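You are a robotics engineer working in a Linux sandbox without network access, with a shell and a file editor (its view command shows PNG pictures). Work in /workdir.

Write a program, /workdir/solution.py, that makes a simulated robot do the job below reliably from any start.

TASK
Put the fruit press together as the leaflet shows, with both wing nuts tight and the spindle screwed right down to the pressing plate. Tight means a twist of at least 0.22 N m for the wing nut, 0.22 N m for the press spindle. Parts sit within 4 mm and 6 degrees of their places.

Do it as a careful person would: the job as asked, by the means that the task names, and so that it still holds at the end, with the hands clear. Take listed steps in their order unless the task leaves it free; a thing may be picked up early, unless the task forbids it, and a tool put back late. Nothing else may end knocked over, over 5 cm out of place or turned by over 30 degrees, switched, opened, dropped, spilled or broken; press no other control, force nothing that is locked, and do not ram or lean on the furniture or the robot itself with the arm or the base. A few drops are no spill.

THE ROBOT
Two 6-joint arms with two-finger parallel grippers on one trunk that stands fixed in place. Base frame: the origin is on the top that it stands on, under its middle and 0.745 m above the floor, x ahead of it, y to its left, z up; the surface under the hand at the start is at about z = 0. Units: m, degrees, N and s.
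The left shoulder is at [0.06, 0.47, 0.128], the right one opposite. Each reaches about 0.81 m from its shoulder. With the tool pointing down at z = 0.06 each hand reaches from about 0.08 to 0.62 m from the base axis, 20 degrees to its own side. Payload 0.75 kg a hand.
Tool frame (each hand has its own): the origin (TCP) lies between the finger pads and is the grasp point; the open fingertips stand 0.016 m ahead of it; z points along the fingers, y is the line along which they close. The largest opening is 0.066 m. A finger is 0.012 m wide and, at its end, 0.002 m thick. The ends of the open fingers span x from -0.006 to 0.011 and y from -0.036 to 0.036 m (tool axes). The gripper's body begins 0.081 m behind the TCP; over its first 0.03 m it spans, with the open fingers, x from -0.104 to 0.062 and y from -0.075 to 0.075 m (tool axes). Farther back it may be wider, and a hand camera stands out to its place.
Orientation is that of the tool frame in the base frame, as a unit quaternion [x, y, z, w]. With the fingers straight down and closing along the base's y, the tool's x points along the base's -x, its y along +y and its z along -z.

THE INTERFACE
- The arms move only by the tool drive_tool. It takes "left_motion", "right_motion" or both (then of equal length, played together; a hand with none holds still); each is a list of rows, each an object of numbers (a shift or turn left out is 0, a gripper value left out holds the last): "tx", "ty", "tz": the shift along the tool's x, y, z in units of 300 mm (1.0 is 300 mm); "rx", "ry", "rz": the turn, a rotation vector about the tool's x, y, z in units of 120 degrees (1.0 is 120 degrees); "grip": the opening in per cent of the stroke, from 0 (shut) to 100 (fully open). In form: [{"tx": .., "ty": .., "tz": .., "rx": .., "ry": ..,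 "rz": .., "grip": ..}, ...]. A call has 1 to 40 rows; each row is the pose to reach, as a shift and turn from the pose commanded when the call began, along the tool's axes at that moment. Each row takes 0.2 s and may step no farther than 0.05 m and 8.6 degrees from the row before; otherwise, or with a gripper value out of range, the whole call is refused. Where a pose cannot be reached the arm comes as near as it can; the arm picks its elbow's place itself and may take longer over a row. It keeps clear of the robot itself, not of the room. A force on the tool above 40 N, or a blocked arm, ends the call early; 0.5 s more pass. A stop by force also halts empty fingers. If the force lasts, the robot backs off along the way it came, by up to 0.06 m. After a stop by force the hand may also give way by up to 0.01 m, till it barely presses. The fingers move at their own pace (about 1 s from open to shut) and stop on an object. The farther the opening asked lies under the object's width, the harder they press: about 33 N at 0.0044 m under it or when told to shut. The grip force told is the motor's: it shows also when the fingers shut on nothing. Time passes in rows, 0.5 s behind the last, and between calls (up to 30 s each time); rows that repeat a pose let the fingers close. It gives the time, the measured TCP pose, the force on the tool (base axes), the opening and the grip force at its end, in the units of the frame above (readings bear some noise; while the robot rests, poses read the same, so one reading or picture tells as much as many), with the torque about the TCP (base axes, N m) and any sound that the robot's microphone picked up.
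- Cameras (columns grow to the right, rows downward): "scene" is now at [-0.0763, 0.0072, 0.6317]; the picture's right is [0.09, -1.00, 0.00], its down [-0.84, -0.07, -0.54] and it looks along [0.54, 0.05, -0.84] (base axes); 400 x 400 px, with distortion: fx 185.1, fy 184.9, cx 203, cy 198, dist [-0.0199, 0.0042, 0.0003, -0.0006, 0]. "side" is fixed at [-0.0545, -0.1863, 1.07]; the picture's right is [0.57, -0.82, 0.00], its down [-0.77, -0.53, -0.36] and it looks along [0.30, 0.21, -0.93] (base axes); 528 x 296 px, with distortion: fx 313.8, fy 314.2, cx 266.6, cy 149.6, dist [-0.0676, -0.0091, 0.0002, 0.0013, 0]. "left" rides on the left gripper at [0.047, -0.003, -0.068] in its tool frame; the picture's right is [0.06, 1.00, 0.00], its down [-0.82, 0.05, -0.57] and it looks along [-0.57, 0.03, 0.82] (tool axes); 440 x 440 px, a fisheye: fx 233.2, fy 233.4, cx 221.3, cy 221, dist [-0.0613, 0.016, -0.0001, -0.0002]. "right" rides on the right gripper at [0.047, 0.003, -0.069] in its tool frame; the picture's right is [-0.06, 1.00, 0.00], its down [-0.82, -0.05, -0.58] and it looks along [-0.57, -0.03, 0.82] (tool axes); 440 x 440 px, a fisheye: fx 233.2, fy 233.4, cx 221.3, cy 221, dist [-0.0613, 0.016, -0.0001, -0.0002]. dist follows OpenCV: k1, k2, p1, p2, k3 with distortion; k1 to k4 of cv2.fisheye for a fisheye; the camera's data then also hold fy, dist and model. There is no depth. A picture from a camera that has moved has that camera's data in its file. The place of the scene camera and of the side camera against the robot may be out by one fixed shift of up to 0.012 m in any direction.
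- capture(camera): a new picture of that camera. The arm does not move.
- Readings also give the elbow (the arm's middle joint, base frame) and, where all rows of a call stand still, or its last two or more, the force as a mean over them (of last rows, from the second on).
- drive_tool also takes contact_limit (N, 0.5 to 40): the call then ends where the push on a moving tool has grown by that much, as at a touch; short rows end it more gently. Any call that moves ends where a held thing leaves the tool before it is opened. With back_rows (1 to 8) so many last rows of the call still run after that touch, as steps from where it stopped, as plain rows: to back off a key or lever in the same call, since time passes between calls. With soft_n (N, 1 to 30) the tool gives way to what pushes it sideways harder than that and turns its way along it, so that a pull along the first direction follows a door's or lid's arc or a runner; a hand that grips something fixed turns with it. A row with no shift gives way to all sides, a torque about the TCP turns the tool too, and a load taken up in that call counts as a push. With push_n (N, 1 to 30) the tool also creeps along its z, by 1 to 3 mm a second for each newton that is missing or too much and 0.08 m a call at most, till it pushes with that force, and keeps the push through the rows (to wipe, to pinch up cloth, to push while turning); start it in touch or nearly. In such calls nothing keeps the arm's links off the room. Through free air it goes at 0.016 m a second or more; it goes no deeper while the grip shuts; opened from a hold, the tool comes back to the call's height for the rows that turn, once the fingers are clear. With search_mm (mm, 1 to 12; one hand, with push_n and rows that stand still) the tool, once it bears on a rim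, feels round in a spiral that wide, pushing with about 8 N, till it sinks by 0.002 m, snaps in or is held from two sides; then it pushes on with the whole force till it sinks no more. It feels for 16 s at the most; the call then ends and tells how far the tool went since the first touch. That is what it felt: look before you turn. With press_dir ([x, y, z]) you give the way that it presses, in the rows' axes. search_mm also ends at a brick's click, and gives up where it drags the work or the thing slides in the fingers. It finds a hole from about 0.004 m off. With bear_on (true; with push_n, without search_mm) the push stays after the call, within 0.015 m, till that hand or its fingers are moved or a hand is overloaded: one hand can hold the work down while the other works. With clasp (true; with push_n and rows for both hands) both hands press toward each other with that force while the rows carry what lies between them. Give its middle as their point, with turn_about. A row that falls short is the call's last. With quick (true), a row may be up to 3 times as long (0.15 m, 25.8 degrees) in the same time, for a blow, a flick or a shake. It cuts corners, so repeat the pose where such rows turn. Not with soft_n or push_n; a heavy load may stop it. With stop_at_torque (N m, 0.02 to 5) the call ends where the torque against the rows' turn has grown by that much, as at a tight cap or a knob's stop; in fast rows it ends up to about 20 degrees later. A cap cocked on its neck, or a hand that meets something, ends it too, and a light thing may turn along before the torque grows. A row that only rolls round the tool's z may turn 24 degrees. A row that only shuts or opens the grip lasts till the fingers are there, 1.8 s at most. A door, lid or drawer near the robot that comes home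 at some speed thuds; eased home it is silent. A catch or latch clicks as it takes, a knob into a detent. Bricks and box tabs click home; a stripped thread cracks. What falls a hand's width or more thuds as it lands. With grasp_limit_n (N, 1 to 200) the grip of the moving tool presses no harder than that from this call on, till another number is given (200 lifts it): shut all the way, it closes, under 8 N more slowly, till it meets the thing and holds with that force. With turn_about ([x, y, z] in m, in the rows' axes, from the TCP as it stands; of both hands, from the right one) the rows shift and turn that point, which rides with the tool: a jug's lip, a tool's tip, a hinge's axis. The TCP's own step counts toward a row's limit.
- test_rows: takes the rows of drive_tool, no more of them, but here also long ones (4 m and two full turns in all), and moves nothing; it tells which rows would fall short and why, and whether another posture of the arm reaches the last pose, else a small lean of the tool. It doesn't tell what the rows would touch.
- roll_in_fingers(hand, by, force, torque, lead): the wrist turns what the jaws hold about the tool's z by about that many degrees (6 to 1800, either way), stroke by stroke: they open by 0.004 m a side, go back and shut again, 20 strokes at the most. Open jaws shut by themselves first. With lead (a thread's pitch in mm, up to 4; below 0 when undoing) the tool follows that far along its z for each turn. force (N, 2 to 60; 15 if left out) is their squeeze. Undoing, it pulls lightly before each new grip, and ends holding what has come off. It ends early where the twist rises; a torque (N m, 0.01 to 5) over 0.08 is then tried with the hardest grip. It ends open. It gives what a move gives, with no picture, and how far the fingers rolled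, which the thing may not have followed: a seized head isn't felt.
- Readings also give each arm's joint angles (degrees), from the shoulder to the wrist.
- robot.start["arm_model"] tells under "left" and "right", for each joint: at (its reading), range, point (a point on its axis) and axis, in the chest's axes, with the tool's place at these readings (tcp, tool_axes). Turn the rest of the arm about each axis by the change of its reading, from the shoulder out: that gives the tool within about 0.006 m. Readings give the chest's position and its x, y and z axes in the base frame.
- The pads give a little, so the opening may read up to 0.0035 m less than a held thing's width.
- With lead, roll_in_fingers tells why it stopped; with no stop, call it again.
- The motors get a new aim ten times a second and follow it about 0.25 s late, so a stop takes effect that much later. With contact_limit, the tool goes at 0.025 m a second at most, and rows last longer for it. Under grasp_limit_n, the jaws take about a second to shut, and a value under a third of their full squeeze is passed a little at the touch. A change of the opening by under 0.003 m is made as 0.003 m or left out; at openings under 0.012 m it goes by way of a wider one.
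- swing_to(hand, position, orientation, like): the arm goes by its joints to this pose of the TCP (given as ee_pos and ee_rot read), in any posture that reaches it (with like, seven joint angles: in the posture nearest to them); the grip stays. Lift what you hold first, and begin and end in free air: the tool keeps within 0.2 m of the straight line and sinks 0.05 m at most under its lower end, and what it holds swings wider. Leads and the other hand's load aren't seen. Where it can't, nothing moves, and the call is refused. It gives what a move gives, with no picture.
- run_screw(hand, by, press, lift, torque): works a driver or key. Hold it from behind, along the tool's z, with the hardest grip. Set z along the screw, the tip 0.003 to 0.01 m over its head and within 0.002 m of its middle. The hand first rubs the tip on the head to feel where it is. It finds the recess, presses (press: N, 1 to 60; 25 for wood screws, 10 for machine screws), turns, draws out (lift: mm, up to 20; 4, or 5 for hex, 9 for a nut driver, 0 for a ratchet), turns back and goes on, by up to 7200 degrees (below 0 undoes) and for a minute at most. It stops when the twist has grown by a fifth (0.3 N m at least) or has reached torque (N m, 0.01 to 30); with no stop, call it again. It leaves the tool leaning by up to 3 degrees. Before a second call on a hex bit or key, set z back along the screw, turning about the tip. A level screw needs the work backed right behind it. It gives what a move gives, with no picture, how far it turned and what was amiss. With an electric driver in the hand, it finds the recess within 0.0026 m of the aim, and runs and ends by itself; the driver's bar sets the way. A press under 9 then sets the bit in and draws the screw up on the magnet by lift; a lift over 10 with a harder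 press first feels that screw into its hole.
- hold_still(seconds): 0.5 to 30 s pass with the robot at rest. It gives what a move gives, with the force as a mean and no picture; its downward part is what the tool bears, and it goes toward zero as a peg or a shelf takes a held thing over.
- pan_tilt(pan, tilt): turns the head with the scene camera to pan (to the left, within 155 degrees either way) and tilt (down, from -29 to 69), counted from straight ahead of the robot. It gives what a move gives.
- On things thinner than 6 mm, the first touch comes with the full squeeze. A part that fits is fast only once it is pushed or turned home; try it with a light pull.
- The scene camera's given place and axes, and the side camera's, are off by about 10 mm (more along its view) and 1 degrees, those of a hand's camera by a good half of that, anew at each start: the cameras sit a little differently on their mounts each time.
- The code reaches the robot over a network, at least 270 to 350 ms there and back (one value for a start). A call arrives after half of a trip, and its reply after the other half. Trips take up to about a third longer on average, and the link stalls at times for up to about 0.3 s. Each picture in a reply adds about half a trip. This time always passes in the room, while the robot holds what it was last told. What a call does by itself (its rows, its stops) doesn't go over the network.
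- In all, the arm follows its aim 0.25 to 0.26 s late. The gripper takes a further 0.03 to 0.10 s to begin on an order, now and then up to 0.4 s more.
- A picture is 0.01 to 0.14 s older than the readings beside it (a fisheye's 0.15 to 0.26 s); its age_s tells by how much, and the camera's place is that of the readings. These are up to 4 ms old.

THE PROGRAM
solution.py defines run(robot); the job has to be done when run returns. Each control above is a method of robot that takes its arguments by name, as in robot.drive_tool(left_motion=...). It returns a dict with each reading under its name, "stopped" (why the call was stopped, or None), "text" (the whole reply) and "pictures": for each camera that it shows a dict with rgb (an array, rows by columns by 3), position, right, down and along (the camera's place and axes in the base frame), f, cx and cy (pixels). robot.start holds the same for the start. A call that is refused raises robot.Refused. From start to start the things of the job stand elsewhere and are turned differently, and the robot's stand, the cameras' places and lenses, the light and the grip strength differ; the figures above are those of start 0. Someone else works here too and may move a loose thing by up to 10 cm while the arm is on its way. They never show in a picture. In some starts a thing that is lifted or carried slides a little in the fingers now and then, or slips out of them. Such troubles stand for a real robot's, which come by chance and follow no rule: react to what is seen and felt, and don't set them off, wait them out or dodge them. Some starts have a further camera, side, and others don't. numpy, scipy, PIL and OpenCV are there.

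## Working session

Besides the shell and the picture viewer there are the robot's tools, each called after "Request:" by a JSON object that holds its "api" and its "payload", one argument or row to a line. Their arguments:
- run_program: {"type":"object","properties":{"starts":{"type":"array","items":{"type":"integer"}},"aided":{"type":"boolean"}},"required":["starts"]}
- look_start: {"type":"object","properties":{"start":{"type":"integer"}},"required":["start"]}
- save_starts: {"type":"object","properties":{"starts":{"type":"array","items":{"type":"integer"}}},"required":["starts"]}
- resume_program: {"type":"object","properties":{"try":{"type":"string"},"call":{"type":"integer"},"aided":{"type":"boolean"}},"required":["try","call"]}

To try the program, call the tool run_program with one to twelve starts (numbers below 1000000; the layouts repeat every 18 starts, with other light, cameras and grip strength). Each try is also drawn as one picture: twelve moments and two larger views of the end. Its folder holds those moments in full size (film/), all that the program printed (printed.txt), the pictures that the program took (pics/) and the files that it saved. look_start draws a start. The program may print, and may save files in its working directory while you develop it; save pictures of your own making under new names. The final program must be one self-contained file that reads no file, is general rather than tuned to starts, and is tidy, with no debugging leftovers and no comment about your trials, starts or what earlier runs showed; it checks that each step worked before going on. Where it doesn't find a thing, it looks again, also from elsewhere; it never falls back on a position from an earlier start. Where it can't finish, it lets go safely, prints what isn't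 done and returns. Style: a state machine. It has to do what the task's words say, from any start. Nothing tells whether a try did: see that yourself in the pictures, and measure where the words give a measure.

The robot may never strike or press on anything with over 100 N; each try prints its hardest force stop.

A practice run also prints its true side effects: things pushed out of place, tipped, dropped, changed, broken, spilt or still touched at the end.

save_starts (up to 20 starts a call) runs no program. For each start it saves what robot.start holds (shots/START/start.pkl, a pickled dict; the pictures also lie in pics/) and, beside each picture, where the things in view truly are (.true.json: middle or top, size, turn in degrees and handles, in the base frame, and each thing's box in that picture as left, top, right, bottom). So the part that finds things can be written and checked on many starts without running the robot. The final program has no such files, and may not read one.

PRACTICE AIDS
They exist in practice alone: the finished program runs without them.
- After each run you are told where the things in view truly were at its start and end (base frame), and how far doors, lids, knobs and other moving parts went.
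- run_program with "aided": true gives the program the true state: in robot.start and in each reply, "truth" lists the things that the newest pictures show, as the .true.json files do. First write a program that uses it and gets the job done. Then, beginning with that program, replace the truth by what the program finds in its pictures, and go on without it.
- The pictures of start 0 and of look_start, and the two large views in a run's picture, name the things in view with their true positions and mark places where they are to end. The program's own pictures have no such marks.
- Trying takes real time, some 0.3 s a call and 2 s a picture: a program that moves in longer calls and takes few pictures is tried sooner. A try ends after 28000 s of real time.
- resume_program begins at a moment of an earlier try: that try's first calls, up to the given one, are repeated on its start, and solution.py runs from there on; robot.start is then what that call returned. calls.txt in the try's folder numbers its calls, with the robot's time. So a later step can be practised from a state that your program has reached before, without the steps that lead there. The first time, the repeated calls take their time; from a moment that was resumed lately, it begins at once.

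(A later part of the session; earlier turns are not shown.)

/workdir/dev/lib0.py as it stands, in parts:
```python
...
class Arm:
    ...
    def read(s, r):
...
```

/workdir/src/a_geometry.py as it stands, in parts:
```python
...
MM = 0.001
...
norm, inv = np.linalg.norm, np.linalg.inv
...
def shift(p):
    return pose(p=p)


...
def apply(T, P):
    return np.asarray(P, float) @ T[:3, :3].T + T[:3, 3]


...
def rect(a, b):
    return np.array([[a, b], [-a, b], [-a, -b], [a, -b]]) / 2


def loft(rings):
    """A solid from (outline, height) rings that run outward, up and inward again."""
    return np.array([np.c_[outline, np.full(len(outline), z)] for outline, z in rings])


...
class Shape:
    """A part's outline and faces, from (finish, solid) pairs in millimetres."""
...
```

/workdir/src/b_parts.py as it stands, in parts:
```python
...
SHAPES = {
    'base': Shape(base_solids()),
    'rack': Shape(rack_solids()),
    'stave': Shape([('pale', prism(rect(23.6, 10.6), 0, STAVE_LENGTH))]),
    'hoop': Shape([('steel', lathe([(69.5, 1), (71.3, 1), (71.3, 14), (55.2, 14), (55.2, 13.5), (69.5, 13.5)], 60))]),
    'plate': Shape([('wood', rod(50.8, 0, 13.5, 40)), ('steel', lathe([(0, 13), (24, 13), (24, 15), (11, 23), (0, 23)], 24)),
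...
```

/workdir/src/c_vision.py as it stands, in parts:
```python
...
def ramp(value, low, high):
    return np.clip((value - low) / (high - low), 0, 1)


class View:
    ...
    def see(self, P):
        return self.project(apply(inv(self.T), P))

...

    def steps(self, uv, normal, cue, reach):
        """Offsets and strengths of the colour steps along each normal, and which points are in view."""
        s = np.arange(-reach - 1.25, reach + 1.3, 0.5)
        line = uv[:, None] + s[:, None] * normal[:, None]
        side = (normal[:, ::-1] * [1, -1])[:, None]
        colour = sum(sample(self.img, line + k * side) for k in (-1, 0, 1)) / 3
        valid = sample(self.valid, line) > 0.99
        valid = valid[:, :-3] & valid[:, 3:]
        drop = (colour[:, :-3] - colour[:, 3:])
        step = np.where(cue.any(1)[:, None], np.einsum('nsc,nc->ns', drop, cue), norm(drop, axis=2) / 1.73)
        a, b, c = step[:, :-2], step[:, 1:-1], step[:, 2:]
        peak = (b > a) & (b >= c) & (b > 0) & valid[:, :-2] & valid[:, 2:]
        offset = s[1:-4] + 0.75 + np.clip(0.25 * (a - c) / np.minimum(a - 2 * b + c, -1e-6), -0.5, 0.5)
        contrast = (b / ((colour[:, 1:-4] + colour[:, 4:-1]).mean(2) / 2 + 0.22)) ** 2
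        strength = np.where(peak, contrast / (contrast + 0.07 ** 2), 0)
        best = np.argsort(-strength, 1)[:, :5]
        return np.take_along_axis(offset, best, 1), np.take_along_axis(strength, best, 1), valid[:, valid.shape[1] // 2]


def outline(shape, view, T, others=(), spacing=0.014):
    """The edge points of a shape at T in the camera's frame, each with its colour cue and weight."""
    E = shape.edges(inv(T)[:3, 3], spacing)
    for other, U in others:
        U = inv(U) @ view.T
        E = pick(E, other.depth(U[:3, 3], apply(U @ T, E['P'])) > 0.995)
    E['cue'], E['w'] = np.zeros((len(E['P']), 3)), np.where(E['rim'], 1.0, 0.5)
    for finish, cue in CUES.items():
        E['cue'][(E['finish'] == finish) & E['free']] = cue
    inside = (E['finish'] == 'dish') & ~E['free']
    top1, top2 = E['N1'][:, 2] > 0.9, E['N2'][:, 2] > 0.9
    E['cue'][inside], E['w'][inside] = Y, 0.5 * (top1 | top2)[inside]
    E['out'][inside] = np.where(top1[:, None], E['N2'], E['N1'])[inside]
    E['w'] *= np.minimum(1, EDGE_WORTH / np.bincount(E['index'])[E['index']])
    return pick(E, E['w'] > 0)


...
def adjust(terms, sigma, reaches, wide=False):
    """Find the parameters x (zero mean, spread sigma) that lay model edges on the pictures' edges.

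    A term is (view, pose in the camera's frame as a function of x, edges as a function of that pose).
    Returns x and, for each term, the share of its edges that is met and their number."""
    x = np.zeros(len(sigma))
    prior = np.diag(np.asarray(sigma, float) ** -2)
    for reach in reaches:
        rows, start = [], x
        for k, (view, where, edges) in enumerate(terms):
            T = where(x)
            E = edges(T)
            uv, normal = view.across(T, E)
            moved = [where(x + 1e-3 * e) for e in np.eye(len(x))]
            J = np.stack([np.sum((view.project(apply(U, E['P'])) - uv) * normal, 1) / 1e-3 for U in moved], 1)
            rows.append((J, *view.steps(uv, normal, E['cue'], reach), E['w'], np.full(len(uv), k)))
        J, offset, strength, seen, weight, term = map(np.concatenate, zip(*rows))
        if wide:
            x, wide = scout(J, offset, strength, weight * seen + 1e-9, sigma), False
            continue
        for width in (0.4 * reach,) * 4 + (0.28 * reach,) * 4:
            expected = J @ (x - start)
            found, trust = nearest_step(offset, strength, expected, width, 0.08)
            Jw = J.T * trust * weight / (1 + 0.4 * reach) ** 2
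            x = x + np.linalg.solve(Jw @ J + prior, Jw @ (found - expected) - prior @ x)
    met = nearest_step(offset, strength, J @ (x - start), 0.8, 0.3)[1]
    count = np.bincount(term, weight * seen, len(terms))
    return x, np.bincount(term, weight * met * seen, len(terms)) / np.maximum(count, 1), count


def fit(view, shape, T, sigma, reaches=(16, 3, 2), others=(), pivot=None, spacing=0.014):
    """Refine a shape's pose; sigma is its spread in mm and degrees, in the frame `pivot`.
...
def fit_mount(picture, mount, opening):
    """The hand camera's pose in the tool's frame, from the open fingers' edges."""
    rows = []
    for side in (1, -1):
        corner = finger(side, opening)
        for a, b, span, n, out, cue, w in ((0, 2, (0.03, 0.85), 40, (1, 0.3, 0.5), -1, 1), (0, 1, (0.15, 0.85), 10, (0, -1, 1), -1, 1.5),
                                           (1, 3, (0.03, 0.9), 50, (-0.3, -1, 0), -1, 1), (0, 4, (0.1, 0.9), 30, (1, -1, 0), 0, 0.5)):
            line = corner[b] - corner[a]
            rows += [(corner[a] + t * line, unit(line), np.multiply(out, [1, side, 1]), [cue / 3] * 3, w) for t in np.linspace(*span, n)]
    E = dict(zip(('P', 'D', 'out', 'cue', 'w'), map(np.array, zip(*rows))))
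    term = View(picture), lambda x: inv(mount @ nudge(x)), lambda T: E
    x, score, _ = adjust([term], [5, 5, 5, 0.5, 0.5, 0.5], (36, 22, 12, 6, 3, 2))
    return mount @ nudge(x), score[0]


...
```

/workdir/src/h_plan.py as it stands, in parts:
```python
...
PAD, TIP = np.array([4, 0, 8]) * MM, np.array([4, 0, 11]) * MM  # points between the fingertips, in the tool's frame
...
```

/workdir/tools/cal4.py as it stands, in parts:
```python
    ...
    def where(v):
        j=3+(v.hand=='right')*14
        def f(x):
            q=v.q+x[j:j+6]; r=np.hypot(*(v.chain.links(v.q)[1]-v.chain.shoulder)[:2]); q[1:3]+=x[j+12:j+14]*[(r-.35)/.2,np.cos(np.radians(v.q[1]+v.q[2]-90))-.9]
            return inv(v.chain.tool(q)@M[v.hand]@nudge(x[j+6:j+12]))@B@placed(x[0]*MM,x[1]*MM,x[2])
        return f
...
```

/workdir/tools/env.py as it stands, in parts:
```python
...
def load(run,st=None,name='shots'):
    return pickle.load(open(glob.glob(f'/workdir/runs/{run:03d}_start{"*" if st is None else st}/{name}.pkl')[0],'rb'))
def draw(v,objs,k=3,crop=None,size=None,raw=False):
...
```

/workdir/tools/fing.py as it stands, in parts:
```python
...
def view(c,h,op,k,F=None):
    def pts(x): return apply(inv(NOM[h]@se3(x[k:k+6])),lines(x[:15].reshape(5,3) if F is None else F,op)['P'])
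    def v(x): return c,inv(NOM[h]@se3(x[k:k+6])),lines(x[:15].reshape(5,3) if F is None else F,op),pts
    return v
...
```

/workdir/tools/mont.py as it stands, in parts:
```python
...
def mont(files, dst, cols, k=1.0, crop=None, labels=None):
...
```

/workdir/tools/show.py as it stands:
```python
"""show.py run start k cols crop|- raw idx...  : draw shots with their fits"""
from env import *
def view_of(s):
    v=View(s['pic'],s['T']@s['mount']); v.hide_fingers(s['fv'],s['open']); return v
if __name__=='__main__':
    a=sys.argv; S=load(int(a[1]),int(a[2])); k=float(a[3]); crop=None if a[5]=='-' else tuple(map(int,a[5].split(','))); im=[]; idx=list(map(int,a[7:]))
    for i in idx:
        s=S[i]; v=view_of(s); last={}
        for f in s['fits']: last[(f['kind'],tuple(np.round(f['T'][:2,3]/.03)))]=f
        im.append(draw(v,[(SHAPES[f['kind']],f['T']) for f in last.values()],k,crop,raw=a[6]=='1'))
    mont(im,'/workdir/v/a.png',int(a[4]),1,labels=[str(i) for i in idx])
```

View /workdir/v/a.png

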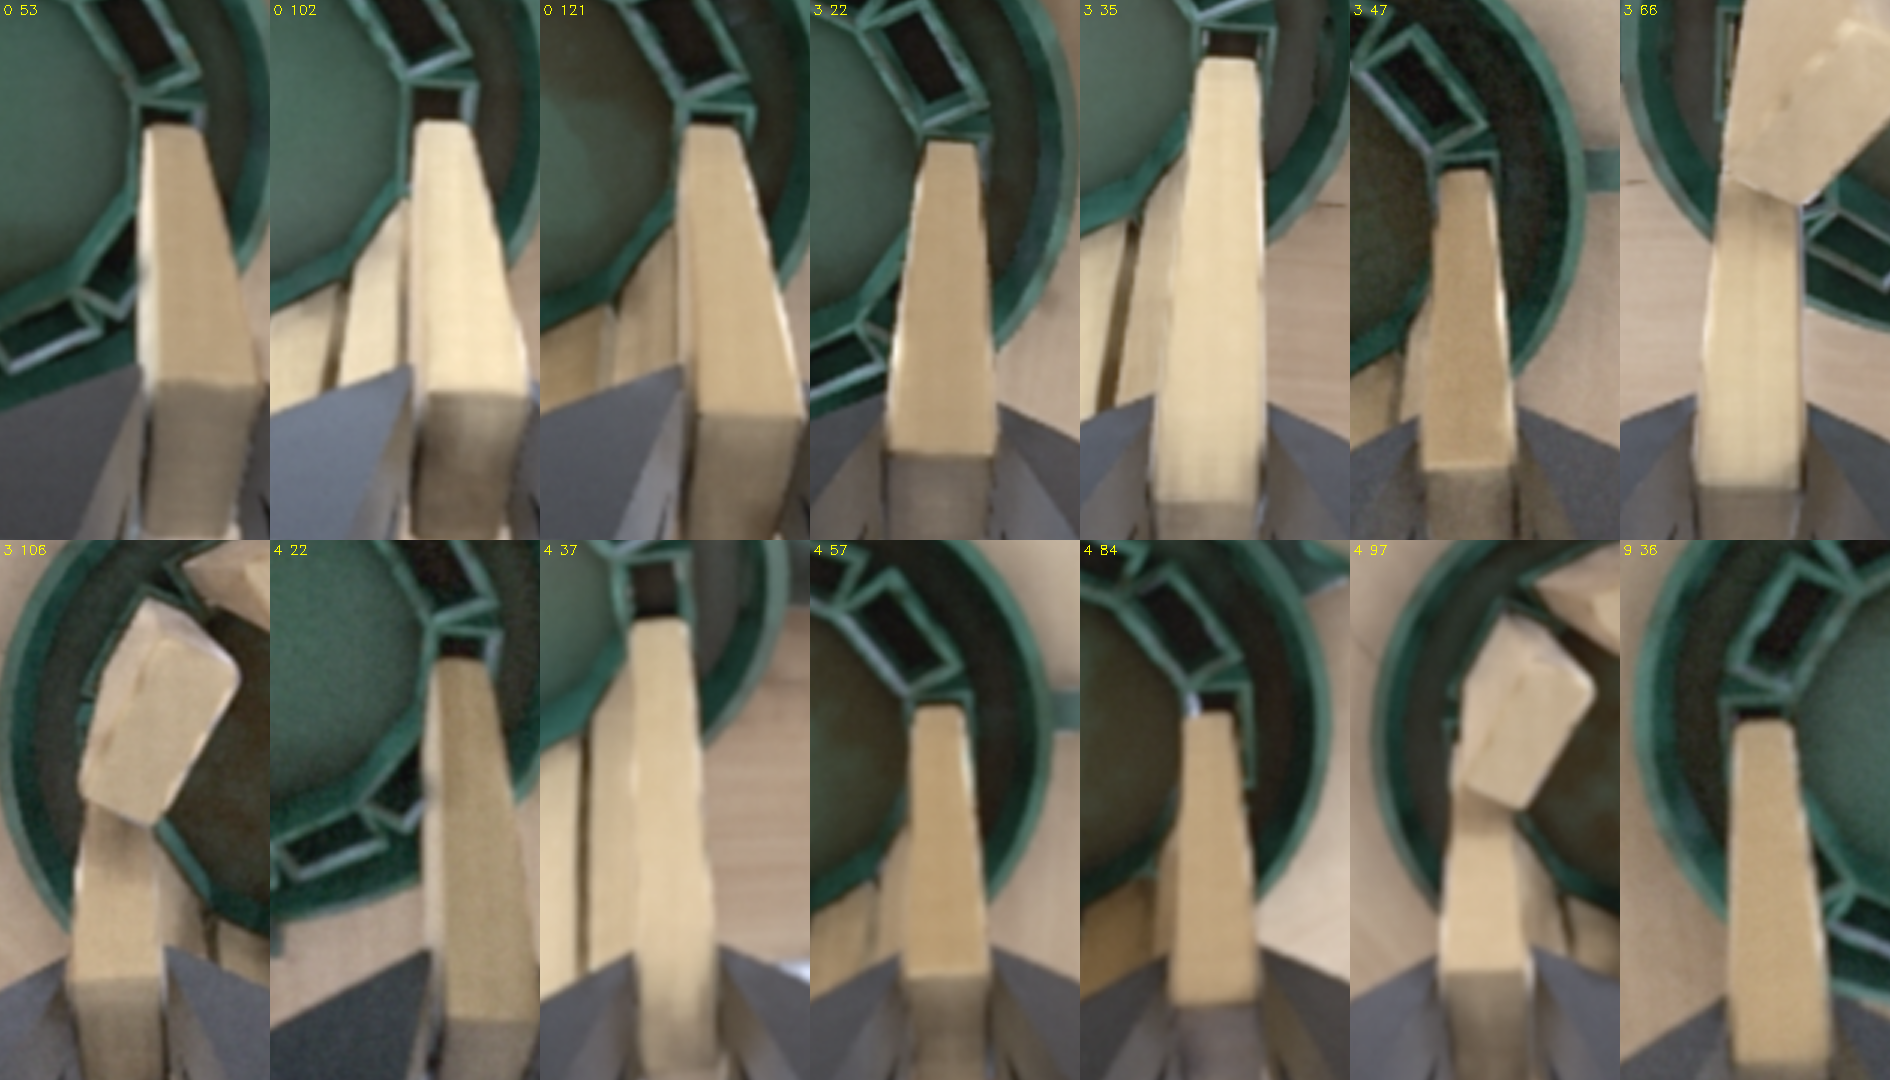

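```bash
cd /workdir; python - <<'EOF'
import re
p='src/c_vision.py'; s=open(p).read()
s=s.replace('''    def steps(self, uv, normal, cue, reach):
        """Offsets and strengths of the colour steps along each normal, and which points are in view."""''','''    def steps(self, uv, normal, E, reach):
        """Offsets and strengths of the colour steps along each normal, and which points are in view."""''')
s=s.replace("step = np.where(cue.any(1)[:, None], np.einsum('nsc,nc->ns', drop, cue), norm(drop, axis=2) / 1.73)","step = np.where(E['cue'].any(1)[:, None], np.einsum('nsc,nc->ns', drop, E['cue']), norm(drop, axis=2) / 1.73)")
s=s.replace("strength = np.where(peak, contrast / (contrast + 0.07 ** 2), 0)","""strength = np.where(peak, contrast / (contrast + 0.07 ** 2), 0)
        strength[E['pale']] *= ramp(colour[E['pale'], :-5, 0], 0.4, 0.65)""")
s=s.replace("*view.steps(uv, normal, E['cue'], reach)","*view.steps(uv, normal, E, reach)")
s=s.replace("    inside = (E['finish'] == 'dish') & ~E['free']","    E['pale'] = (E['finish'] == 'pale') & E['rim']\n    inside = (E['finish'] == 'dish') & ~E['free']")
s=s.replace("[cue / 3] * 3, w) for t","[cue / 3] * 3, w, False) for t").replace("('P', 'D', 'out', 'cue', 'w')","('P', 'D', 'out', 'cue', 'w', 'pale')")
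open(p,'w').write(s)
EOF
cat > tools/st1.py <<'EOF'
from show import *
rows=[]
SIG=((1.5,1,1,.6,1.5,1),(.7,1,.7,.6,2,1),(1.5,1,1.5,.6,4,1),(4.5,1,5,.6,6.5,1))
for st in (0,3,4,9,15):
    S=load(14,st)
    for i,s in enumerate(S):
        F=s['fits']
        if len(F)==3 and F[0]['kind']=='stave' and S[i-1]['open']>.05:
            v=view_of(s); T0=F[0]['T0']; pv=s['T']@shift(PAD); out=[]
            for sig in SIG:
                T,sc,n=fit(v,SHAPES['stave'],T0,sig,(16,3,2),(),pv)
                out+=[*(T0[:3,:3].T@(T[:3,3]-T0[:3,3])/MM*[np.sign(T0[:3,0]@s['T'][:3,0]),np.sign(T0[:3,1]@s['T'][:3,1]),1]),sc]
            rows.append(out); print(st,i,np.array(out))
R=np.array(rows); print(R.mean(0)); print(R.std(0)); print(np.median(R,0), np.median(abs(R-np.median(R,0)),0)*1.48)
EOF
python tools/st1.py
```

```text
0 53 [-0.92 -1.31 -1.97  0.59 -0.57 -1.29  0.18  0.53 -1.28 -1.28 -2.62  0.6  -1.72 -1.12 -4.84  0.66]
0 75 [-1.27 -0.17  0.04  0.62 -1.3  -0.18  0.15  0.62 -1.34 -0.18  0.05  0.62 -1.64 -0.03 -1.57  0.67]
0 79 [-0.7   0.85 -0.15  0.65 -0.71  0.85 -0.12  0.66 -0.75  0.85 -0.12  0.64 -0.79  0.87 -0.43  0.64]
0 102 [-0.58  0.18 -1.1   0.63 -0.64  0.2  -1.07  0.62 -0.76  0.21 -1.35  0.63 -1.    0.37 -3.59  0.68]
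0 107 [-0.43 -0.03 -0.55  0.63 -0.4  -0.04 -0.46  0.62 -0.53 -0.01 -0.68  0.65 -0.64  0.01 -0.85  0.66]
0 117 [-0.88  0.29 -0.44  0.6  -0.87  0.28 -0.27  0.59 -0.95  0.29 -0.44  0.61 -1.25  0.44 -2.17  0.66]
0 121 [-0.07  0.14 -0.29  0.59 -0.06  0.15 -0.25  0.58 -0.1   0.15 -0.4   0.59 -0.02  0.2  -0.15  0.63]
0 125 [-1.06  0.73 -0.21  0.66 -1.04  0.73 -0.13  0.66 -1.13  0.74 -0.25  0.66 -1.21  0.72 -0.42  0.65]
0 130 [ 2.16 -0.22  0.11  0.53  5.56 -0.04  0.51  0.51  6.52  0.02  0.86  0.57  6.61  0.03  0.95  0.58]
3 22 [-1.1   0.43  0.06  0.64 -1.1   0.43  0.2   0.62 -1.13  0.43  0.17  0.64 -1.16  0.44  0.05  0.63]
3 27 [-0.77 -0.08 -0.21  0.62 -0.8  -0.08 -0.22  0.62 -0.83 -0.08 -0.17  0.61 -1.29  0.18 -1.96  0.64]
3 31 [-1.37 -0.07 -0.1   0.61 -1.36 -0.08  0.    0.61 -1.44 -0.06 -0.14  0.6  -1.84 -0.02 -1.81  0.65]
3 35 [-1.5  -0.28  0.16  0.63 -1.44 -0.3   0.3   0.61 -1.55 -0.28  0.14  0.63 -1.61 -0.27 -0.11  0.64]
3 39 [-1.11  0.02 -0.45  0.59 -1.05  0.02 -0.22  0.57 -1.16  0.04 -1.04  0.65 -1.5   0.09 -1.93  0.68]
3 43 [-0.43  0.24 -0.4   0.58 -0.37  0.17 -0.13  0.57 -0.54  0.3  -0.7   0.59 -0.78  0.36 -1.23  0.6 ]
3 47 [-0.91  1.03 -0.1   0.54 -0.91  1.04 -0.03  0.55 -1.    1.03 -0.17  0.56 -1.16  1.03 -0.51  0.56]
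3 54 [-0.97  1.68  0.01  0.53 -0.99  1.69  0.07  0.52 -1.04  1.7  -0.07  0.51 -1.47  1.17 -1.62  0.53]
3 58 [-1.18 -0.07 -0.17  0.64 -1.16 -0.06  0.03  0.64 -1.24 -0.07 -0.19  0.64 -1.67 -0.17 -1.71  0.72]
3 66 [ 0.46  0.23  0.44  0.49  1.12  0.27  0.53  0.48  2.96  0.37  0.8   0.48 -3.7  -0.22 -0.92  0.51]
3 75 [ 1.99  0.73 -0.46  0.48  3.79  0.92 -0.62  0.48  6.21  1.2  -0.55  0.53  1.57  0.29 -2.6   0.47]
3 86 [ 2.23 -0.11 -0.05  0.47  2.99 -0.03 -0.09  0.49  3.75  0.08  0.06  0.46  3.97  0.1   0.15  0.48]
3 106 [1.09 0.24 0.33 0.35 4.58 0.24 0.48 0.36 4.84 0.16 0.33 0.39 6.95 0.16 0.99 0.41]
3 112 [ 0.99 -0.23  0.08  0.38  1.14 -0.18  0.16  0.39  6.79  0.27  0.82  0.41  0.95  0.84 -1.39  0.48]
4 22 [ 0.22  0.75 -0.42  0.54  0.18  0.74 -0.06  0.53  0.13  0.79 -0.87  0.54 -0.18  0.88 -1.57  0.58]
4 29 [-0.47 -0.18  0.02  0.61 -0.49 -0.17  0.01  0.61 -0.44 -0.16 -0.26  0.61 -0.63 -0.09 -0.89  0.63]
4 33 [ 0.39 -0.3  -0.22  0.62  0.35 -0.3  -0.21  0.62  0.44 -0.27 -0.55  0.63  0.22 -0.22 -1.21  0.64]
4 37 [-6.62  1.14  1.51  0.57 -7.2   1.15  1.44  0.56 -7.33  1.13  1.63  0.56 -7.29  1.19  0.68  0.62]
4 41 [-0.46 -0.35 -0.54  0.56 -0.44 -0.35 -0.38  0.56 -1.43 -0.31 -2.88  0.61 -1.85 -0.2  -4.34  0.62]
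4 53 [ 1.29 -0.57 -0.89  0.5   1.18 -0.52 -0.26  0.47  1.17 -0.5  -2.    0.55  0.97 -0.39 -3.32  0.61]
4 57 [ 1.4   1.56 -1.12  0.53  1.69  1.57 -0.3   0.49  1.23  1.56 -1.6   0.53  0.28  1.56 -4.54  0.59]
4 72 [-0.61  0.21 -0.18  0.56 -0.61  0.21 -0.11  0.55 -0.62  0.24 -0.26  0.53 -1.    0.24 -1.53  0.59]
4 76 [-2.43  0.73 -0.72  0.47 -2.52  0.74 -0.59  0.46 -3.11  0.74 -0.74  0.52 -3.48  0.74 -1.84  0.51]
4 84 [-0.31 -0.18 -0.26  0.67 -0.37 -0.17 -0.05  0.63 -0.39 -0.18 -0.42  0.67 -0.75 -0.2  -1.27  0.67]
4 88 [-1.34  0.57  0.17  0.64 -1.4   0.57  0.22  0.62 -1.39  0.57  0.17  0.64 -1.63  0.59 -0.55  0.66]
4 92 [-1.39  0.97  0.13  0.57 -1.4   0.97  0.26  0.58 -1.45  0.97  0.24  0.57 -1.79  0.97 -1.2   0.6 ]
4 97 [ 2.09 -0.23 -0.92  0.41  0.3  -0.46 -0.16  0.35  2.1  -0.3  -1.5   0.42  1.63 -0.41 -4.39  0.49]
9 36 [-2.59  1.09 -0.52  0.61 -2.68  1.09 -0.46  0.61 -2.78  1.09 -0.45  0.62 -0.19  1.11  6.48  0.58]
9 65 [-1.28 -0.08  0.02  0.65 -1.24 -0.09  0.17  0.63 -1.37 -0.11 -0.03  0.64 -1.5  -0.09 -0.15  0.66]
9 71 [-0.57  0.76 -0.32  0.65 -0.57  0.76 -0.28  0.65 -0.64  0.76 -0.38  0.65 -1.16  1.16 -1.91  0.68]
9 77 [-1.44  0.86  0.06  0.62 -1.48  0.85  0.13  0.61 -1.5   0.85  0.24  0.62 -1.95  0.89 -1.48  0.64]
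9 81 [-1.28 -0.14 -0.61  0.6  -1.22 -0.14 -0.4   0.59 -1.4  -0.15 -0.78  0.61  1.31  0.03  4.56  0.55]
9 85 [ 1.04 -0.1  -0.2   0.46  1.16 -0.11 -0.25  0.46 11.94 -0.72  1.16  0.63 11.95 -0.7   0.15  0.67]
9 91 [ 0.2  -0.17 -0.09  0.49  4.45  0.16 -0.01  0.53  4.93  0.19 -0.3   0.55  4.97  0.18 -0.62  0.53]
9 95 [-0.3  -0.04 -0.28  0.6  -0.3  -0.04 -0.27  0.61 -0.29 -0.05 -0.57  0.62 -0.53 -0.04 -1.19  0.63]
9 102 [-3.59  0.82 -0.63  0.49 -3.66  0.82 -0.44  0.5  -3.9   0.83 -0.5   0.52 -4.38  0.98 -1.97  0.52]
15 39 [-0.63 -0.49 -0.29  0.65 -0.67 -0.49 -0.31  0.65 -0.76 -0.49 -0.29  0.65 -0.55 -0.54  0.44  0.65]
15 90 [  0.38  -0.5    1.39   0.46  -1.61  -0.51   1.     0.41 -10.01  -0.2    0.85   0.58 -10.44  -0.25  -0.95   0.61]
15 99 [-0.89 -0.15 -0.34  0.6  -1.02 -0.13 -0.39  0.59 -1.52  1.38 -0.6   0.6  -2.17  1.45 -2.8   0.66]
15 104 [-1.09 -0.   -0.31  0.68 -1.12  0.01 -0.23  0.68 -1.21  0.02 -0.37  0.68 -1.39  0.05 -1.03  0.7 ]
[-0.54  0.21 -0.22  0.57 -0.33  0.22 -0.06  0.56 -0.11  0.28 -0.34  0.58 -0.53  0.29 -1.1   0.61]
[1.49 0.58 0.54 0.08 2.06 0.58 0.4  0.08 3.41 0.61 0.84 0.07 3.3  0.58 1.93 0.07]
[-0.63 -0.   -0.21  0.59 -0.67  0.02 -0.12  0.58 -0.83  0.16 -0.29  0.61 -1.16  0.18 -1.21  0.63] [0.96 0.35 0.36 0.07 0.91 0.38 0.27 0.07 0.89 0.52 0.51 0.06 0.93 0.59 1.11 0.05]
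```

```bash
cd /workdir; cat > tools/st2.py <<'EOF'
from show import *
ims=[];lab=[]
for st,idx in ((0,(53,130)),(4,(37,57,76)),(9,(36,85,91,102)),(15,(90,))):
    S=load(14,st)
    for i in idx:
        s=S[i]; F=s['fits']; v=view_of(s); T0=F[0]['T0']; pv=s['T']@shift(PAD)
        T,sc,n=fit(v,SHAPES['stave'],T0,(1.5,1,1.5,.6,4,1),(16,3,2),(),pv)
        im=draw(v,[(SHAPES['stave'],T)],3,(180,40,260,220)); 
        u=(v.see(apply(T0,rect(23.6,10.6)@np.eye(2,3)*MM))+.5-[180,40])*3
        cv2.polylines(im,[np.int32(u)],True,(255,255,0),1)
        ims.append(im); lab.append('%d %d'%(st,i))
mont(ims,'v/a.png',5,1,labels=lab)
EOF
python tools/st2.py
```

```text
(no output)
```

View /workdir/v/a.png

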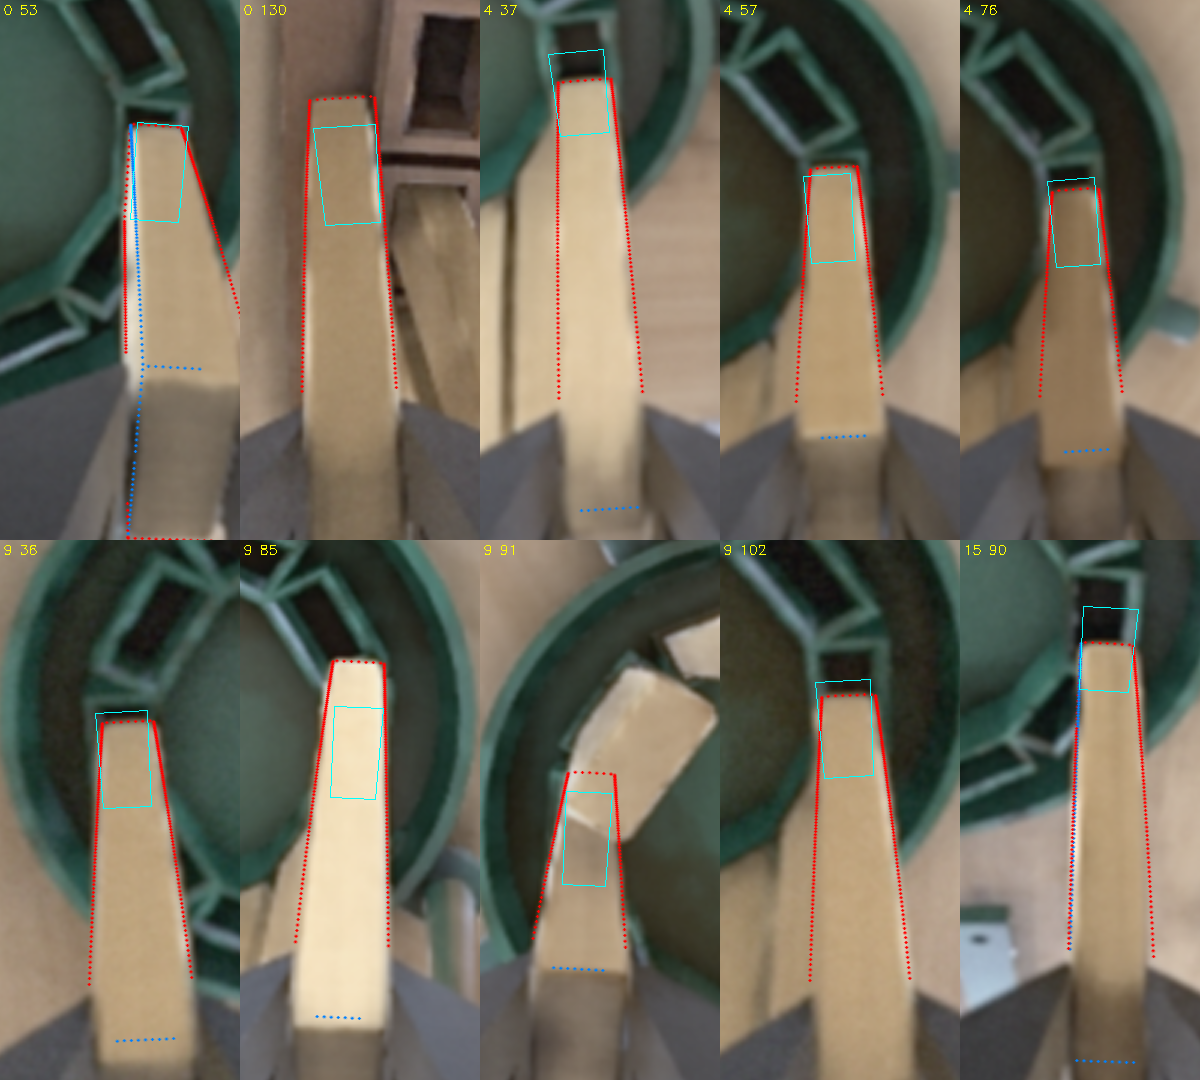

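```bash
cd /workdir; cat > tools/st1.py <<'EOF'
from show import *
rows=[]
sig=(2,1,2,.6,5,1)
shapes=[SHAPES['stave'],Shape([('pale',loft([(rect(0,0),0),(rect(21.2,8.6),0),(rect(23.6,10.6),3),(rect(23.6,10.6),95),(rect(0,0),95)]))])]
for st in (0,3,4,9,15):
    S=load(14,st)
    for i,s in enumerate(S):
        F=s['fits']
        if len(F)==3 and F[0]['kind']=='stave' and S[i-1]['open']>.05:
            v=view_of(s); T0=F[0]['T0']; pv=s['T']@shift(PAD); out=[]
            e=apply(inv(T0),v.T[:3,3]); tan=(abs(e[0])-.0118)/e[2]
            for sh in shapes:
                T,sc,n=fit(v,sh,T0,sig,(20,3,2),(),pv)
                sg=[np.sign(T0[:3,0]@s['T'][:3,0]),np.sign(T0[:3,1]@s['T'][:3,1]),1]
                out+=[*(T0[:3,:3].T@(T[:3,3]-T0[:3,3])/MM*sg),(T0[:3,:3].T@(apply(T,[0,0,.095])-apply(T0,[0,0,.095]))/MM*sg)[0],sc]
            rows.append([st,i,tan]+out)
R=np.array(rows); R=R[R[:,2].argsort()]; print(R[R[:,7]>.53])
EOF
python tools/st1.py
```

```text
[[  4.    53.     0.18   1.11  -0.45  -2.51   0.95   0.57   1.61  -0.55  -2.44   0.96   0.58]
 [  9.    91.     0.19   4.99   0.19  -0.44  -0.89   0.55   3.03   0.04  -0.86  -1.05   0.54]
 [  0.   102.     0.27  -0.81   0.22  -1.5    0.71   0.63   0.02   0.12  -1.53   0.47   0.63]
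 [  3.    75.     0.27   6.34   1.21  -0.55   0.02   0.53   5.03   1.05  -0.91  -0.2    0.52]
 [ 15.   104.     0.27  -1.24   0.02  -0.47   0.05   0.68  -0.52  -0.05  -0.49  -0.07   0.68]
 [  0.    53.     0.27  -1.35  -1.26  -2.9    1.41   0.61  -0.67  -1.35  -2.92   1.32   0.61]
 [  0.    79.     0.27  -0.75   0.86  -0.27  -0.13   0.64   0.11   0.78  -0.18  -0.12   0.64]
 [  0.   117.     0.28  -0.95   0.34  -0.61  -0.23   0.61  -0.17   0.24  -1.21  -1.37   0.62]
 [  0.   121.     0.28  -0.16   0.16  -0.56  -0.21   0.59   0.72   0.06  -1.1   -1.36   0.63]
 [  0.    75.     0.28  -1.39  -0.09  -0.96  -2.03   0.66  -0.53  -0.21  -0.81  -1.94   0.66]
 [  3.    22.     0.29  -1.15   0.44   0.1   -0.19   0.62  -0.18   0.39  -0.57  -1.78   0.64]
 [  3.    31.     0.29  -1.5   -0.06  -0.65  -1.09   0.61  -0.53  -0.05  -0.84  -1.69   0.63]
 [  3.    27.     0.29  -1.     0.    -1.26  -1.57   0.62   0.01  -0.06  -1.07  -1.43   0.62]
 [  3.    39.     0.3   -1.28   0.06  -1.35  -1.94   0.67  -0.29   0.02  -1.16  -1.75   0.64]
 [  3.    43.     0.3   -0.6    0.29  -0.81  -1.1    0.6    0.48   0.12  -0.46  -0.67   0.58]
 [  0.   125.     0.31  -1.17   0.73  -0.31  -0.19   0.66  -0.17   0.8   -0.12  -0.02   0.66]
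 [  4.    29.     0.32  -0.51  -0.12  -0.61  -1.21   0.64   0.53  -0.29  -0.42  -1.09   0.63]
 [  4.    33.     0.33   0.37  -0.25  -0.82  -1.02   0.64   1.46  -0.39  -0.6   -0.86   0.64]
 [  4.    41.     0.33  -1.5   -0.31  -3.05   2.12   0.61  -0.45  -0.39  -3.55   0.2    0.6 ]
 [  9.    85.     0.33  12.09  -0.71   0.72  -2.66   0.66  13.35  -0.76   1.1   -2.54   0.68]
 [  3.    58.     0.34  -1.36  -0.12  -1.01  -1.99   0.69  -0.23  -0.04  -0.84  -1.85   0.68]
 [  3.    47.     0.34  -1.04   1.03  -0.24  -0.32   0.55   0.07   1.07  -0.64  -1.61   0.53]
 [  9.    77.     0.34  -1.54   0.85   0.16   0.15   0.62  -0.5    0.87  -0.62  -1.63   0.65]
 [  9.    71.     0.35  -0.74   0.9   -0.57  -0.1    0.66   0.41   0.81  -0.94  -1.16   0.7 ]
 [  4.    92.     0.35  -1.48   0.97  -0.29  -1.3    0.58  -0.31   0.97  -0.25  -1.56   0.61]
 [  9.    36.     0.35  -2.79   1.1   -0.4    1.     0.62  -1.75   1.08  -0.32   1.     0.63]
 [  4.    72.     0.36  -0.68   0.22  -0.76  -1.23   0.59   0.5    0.19  -0.69  -1.24   0.6 ]
 [  9.    95.     0.36  -0.36  -0.04  -0.84  -1.06   0.63   0.82  -0.04  -0.62  -0.87   0.64]
 [  4.    84.     0.36  -0.48  -0.18  -0.69  -1.2    0.68   0.72  -0.14  -0.46  -1.01   0.69]
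 [ 15.    39.     0.36  -0.77  -0.49  -0.27   0.67   0.63   0.4   -0.54  -0.62  -0.4    0.68]
 [  4.    57.     0.36   1.18   1.57  -1.84   1.53   0.53   1.7    1.58  -3.34   2.13   0.57]
 [ 15.    99.     0.36  -1.61   1.39  -1.45  -1.1    0.61  -0.43   1.35  -1.45  -1.34   0.63]
 [  4.    22.     0.4    0.04   0.82  -1.09  -0.67   0.55   1.21   0.62  -0.94  -0.46   0.58]
 [  9.    65.     0.42  -1.43  -0.1   -0.12  -0.78   0.65  -0.06  -0.     0.23  -0.28   0.67]
 [  0.   107.     0.43  -0.57  -0.    -0.75  -0.4    0.65   0.67  -0.16  -0.51   0.03   0.62]
 [  3.    35.     0.44  -1.59  -0.28   0.06  -0.73   0.63  -0.33  -0.32   0.16  -0.42   0.61]
 [  9.    81.     0.48  -1.45  -0.13  -0.84  -0.86   0.6   -0.16  -0.07  -0.81  -0.66   0.6 ]
 [  4.    88.     0.52  -1.33   0.58  -0.09  -1.82   0.65  -0.07   0.54   0.11  -1.5    0.66]
 [  0.   130.     0.56   6.57   0.03   0.87  -2.45   0.58   7.59   0.15   1.07  -1.77   0.58]
 [  4.    37.     0.63  -7.34   1.13   1.63  -0.03   0.56  -5.88   1.14   1.71  -0.28   0.58]
 [ 15.    90.     0.64 -10.08  -0.21   0.83   0.63   0.58  -8.66  -0.16   0.8    0.24   0.57]]
```

```bash
cd /workdir; awk '/CHECKPOINT hoop/,0' runs/014_start4/log.txt | cut -c1-190 | head -70; tail -5 runs/014_start4/printed.txt | cut -c1-600; ls runs/014_start4; grep -n "TEXT" runs/014_start*/log.txt | cut -c1-220 | head -20
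```

```text
CHECKPOINT hoop call 483 clock 774.9
PICK hoop [460.02 177.19   6.72] cost 10.311 detours False left hold 0.0 lean 10 [ 29.37  42.25  65.42   9.42  67.69 -63.86]
  fit 100 hoop 0.68 n369 [ 0.88 -1.16  0.5 ] [-0.02  0.3  -0.  ]
   settle [1.16 0.58 2.15]
   settle [-0.07 -2.71  2.07]
  gripped 15.4 23.1 [-0.4  -1.09  1.44]
  fit 101 hoop 0.60 n247 [-0.37 -0.56  0.41] [ 0.22 -0.8  -0.11]
  fit 101 hoop 0.59 n250 [-0.53 -0.57  0.56] [ 0.29 -1.08 -0.01]
PUT hoop cost 9.607 goal [315.92 -52.02 110.48] [58.57 39.17 49.65 -2.2  82.36 14.14]
TEXT 495 stopped in row 6 (left hand): the held thing left the tool; the commanded pose is now the measured one
STOP stopped in row 6 (left hand): the held thing left the tool; the commanded pose is now the measured one [512.4  160.63 213.37] 0.0
SETBACK hoop place the left arm was stopped
  search 102 hoop 0.661 [541.26 158.97]
  fit 102 hoop 0.68 n221 [-4.2  -2.67 -0.24] [ 0.04  0.05 -0.  ]
LOCATED hoop [537.06 156.3    6.76] yaw 0 moved 23.5
PICK hoop [537.06 156.3    6.76] cost 11.164 detours False left hold 0.0 lean 10 [ 33.37  35.88  77.09 -10.05  62.94  67.63]
  fit 103 hoop 0.70 n350 [2.31 0.37 0.8 ] [-0.1  -0.15  0.  ]
   settle [ -6.02   2.77 -16.67]
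SETBACK hoop pick something is in the way
PICK hoop [539.37 156.67   7.56] cost 10.6 detours False left hold 0.0 lean 10 [ 33.19  36.04  76.69 -10.02  62.98  67.42]
  fit 104 hoop 0.71 n353 [-1.05 -0.32 -0.37] [-0.04  0.03  0.  ]
   settle [ -5.59   2.89 -18.09]
SETBACK hoop pick something is in the way
PICK hoop [538.32 156.35   7.19] cost 12.626 detours False left hold 1.2 lean 20 [ 41.1   39.83  71.6  -20.46  73.51 107.83]
  fit 105 hoop 0.70 n370 [-0.57  0.09  0.09] [-0.01 -0.09  0.  ]
   settle [ -5.89   2.89 -17.06]
SETBACK hoop pick something is in the way
PICK hoop [537.74 156.43   7.28] cost 13.417 detours False left hold 0.0 lean 10 [ 39.83  43.89  62.27  -7.79  80.19 131.6 ]
  fit 106 hoop 0.68 n342 [-0.66  0.01 -0.49] [-0.01 -0.05  0.  ]
   settle [ -5.89   3.79 -18.79]
SETBACK hoop pick something is in the way
PICK hoop [537.09 156.44   6.79] cost 10.586 detours False left hold 0.0 lean 10 [26.78 43.64 62.85  0.64 63.3  -3.45]
  fit 107 hoop 0.67 n347 [ 1.49 -1.25  0.22] [-0.14  0.1   0.  ]
   settle [ -5.92   1.7  -20.36]
SETBACK hoop pick something is in the way
PICK hoop [538.57 155.2    7.01] cost 10.769 detours False left hold 0.0 lean 10 [29.33 38.09 73.1  -5.44 59.97 31.71]
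  fit 108 hoop 0.72 n357 [-0.06  0.82 -0.43] [-0.03  0.05  0.  ]
   settle [ -4.66   2.37 -17.39]
SETBACK hoop pick something is in the way
PICK hoop [538.51 156.02   6.58] cost 14.191 detours False left hold 0.0 lean 10 [ 37.18  38.08  73.16 -10.34  70.12 100.84]
  fit 109 hoop 0.71 n346 [-0.71  0.87  0.07] [ 0.05 -0.05  0.  ]
   settle [ -6.11   4.21 -18.18]
SETBACK hoop pick something is in the way
FINISH ['hoop', 'pressing plate', 'beam', 'first wing nut', 'second wing nut', 'spindle'] setbacks 11 clock 887.3
Stopped: something is in the way. Not done: hoop, pressing plate, beam, first wing nut, second wing nut, spindle.
calls.txt
cp_hoop.pkl
cp_stave_1.pkl
cp_stave_10.pkl
cp_stave_11.pkl
cp_stave_12.pkl
cp_stave_2.pkl
cp_stave_3.pkl
cp_stave_4.pkl
cp_stave_5.pkl
cp_stave_6.pkl
cp_stave_7.pkl
cp_stave_8.pkl
cp_stave_9.pkl
film
film.png
log.txt
pics
printed.txt
rec.pkl
shots.pkl
solution.py
runs/014_start4/log.txt:502:TEXT 495 stopped in row 6 (left hand): the held thing left the tool; the commanded pose is now the measured one
```

```bash
cd /workdir; python tools/show.py 14 4 1.3 3 - 1 100 101 102 103 105 108; sed -n '484,500p' runs/014_start4/calls.txt | cut -c1-200
```

```text
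484 779.5 s drive_tool
485 783.5 s drive_tool
486 783.8 s capture
487 785.5 s drive_tool
488 786.9 s drive_tool
489 788.8 s drive_tool
490 790.0 s drive_tool
491 791.2 s drive_tool
492 792.4 s drive_tool
493 794.1 s drive_tool
494 794.4 s capture
495 796.8 s drive_tool
496 798.3 s drive_tool
497 798.6 s capture
498 803.6 s drive_tool
499 804.0 s capture
500 805.6 s drive_tool
```

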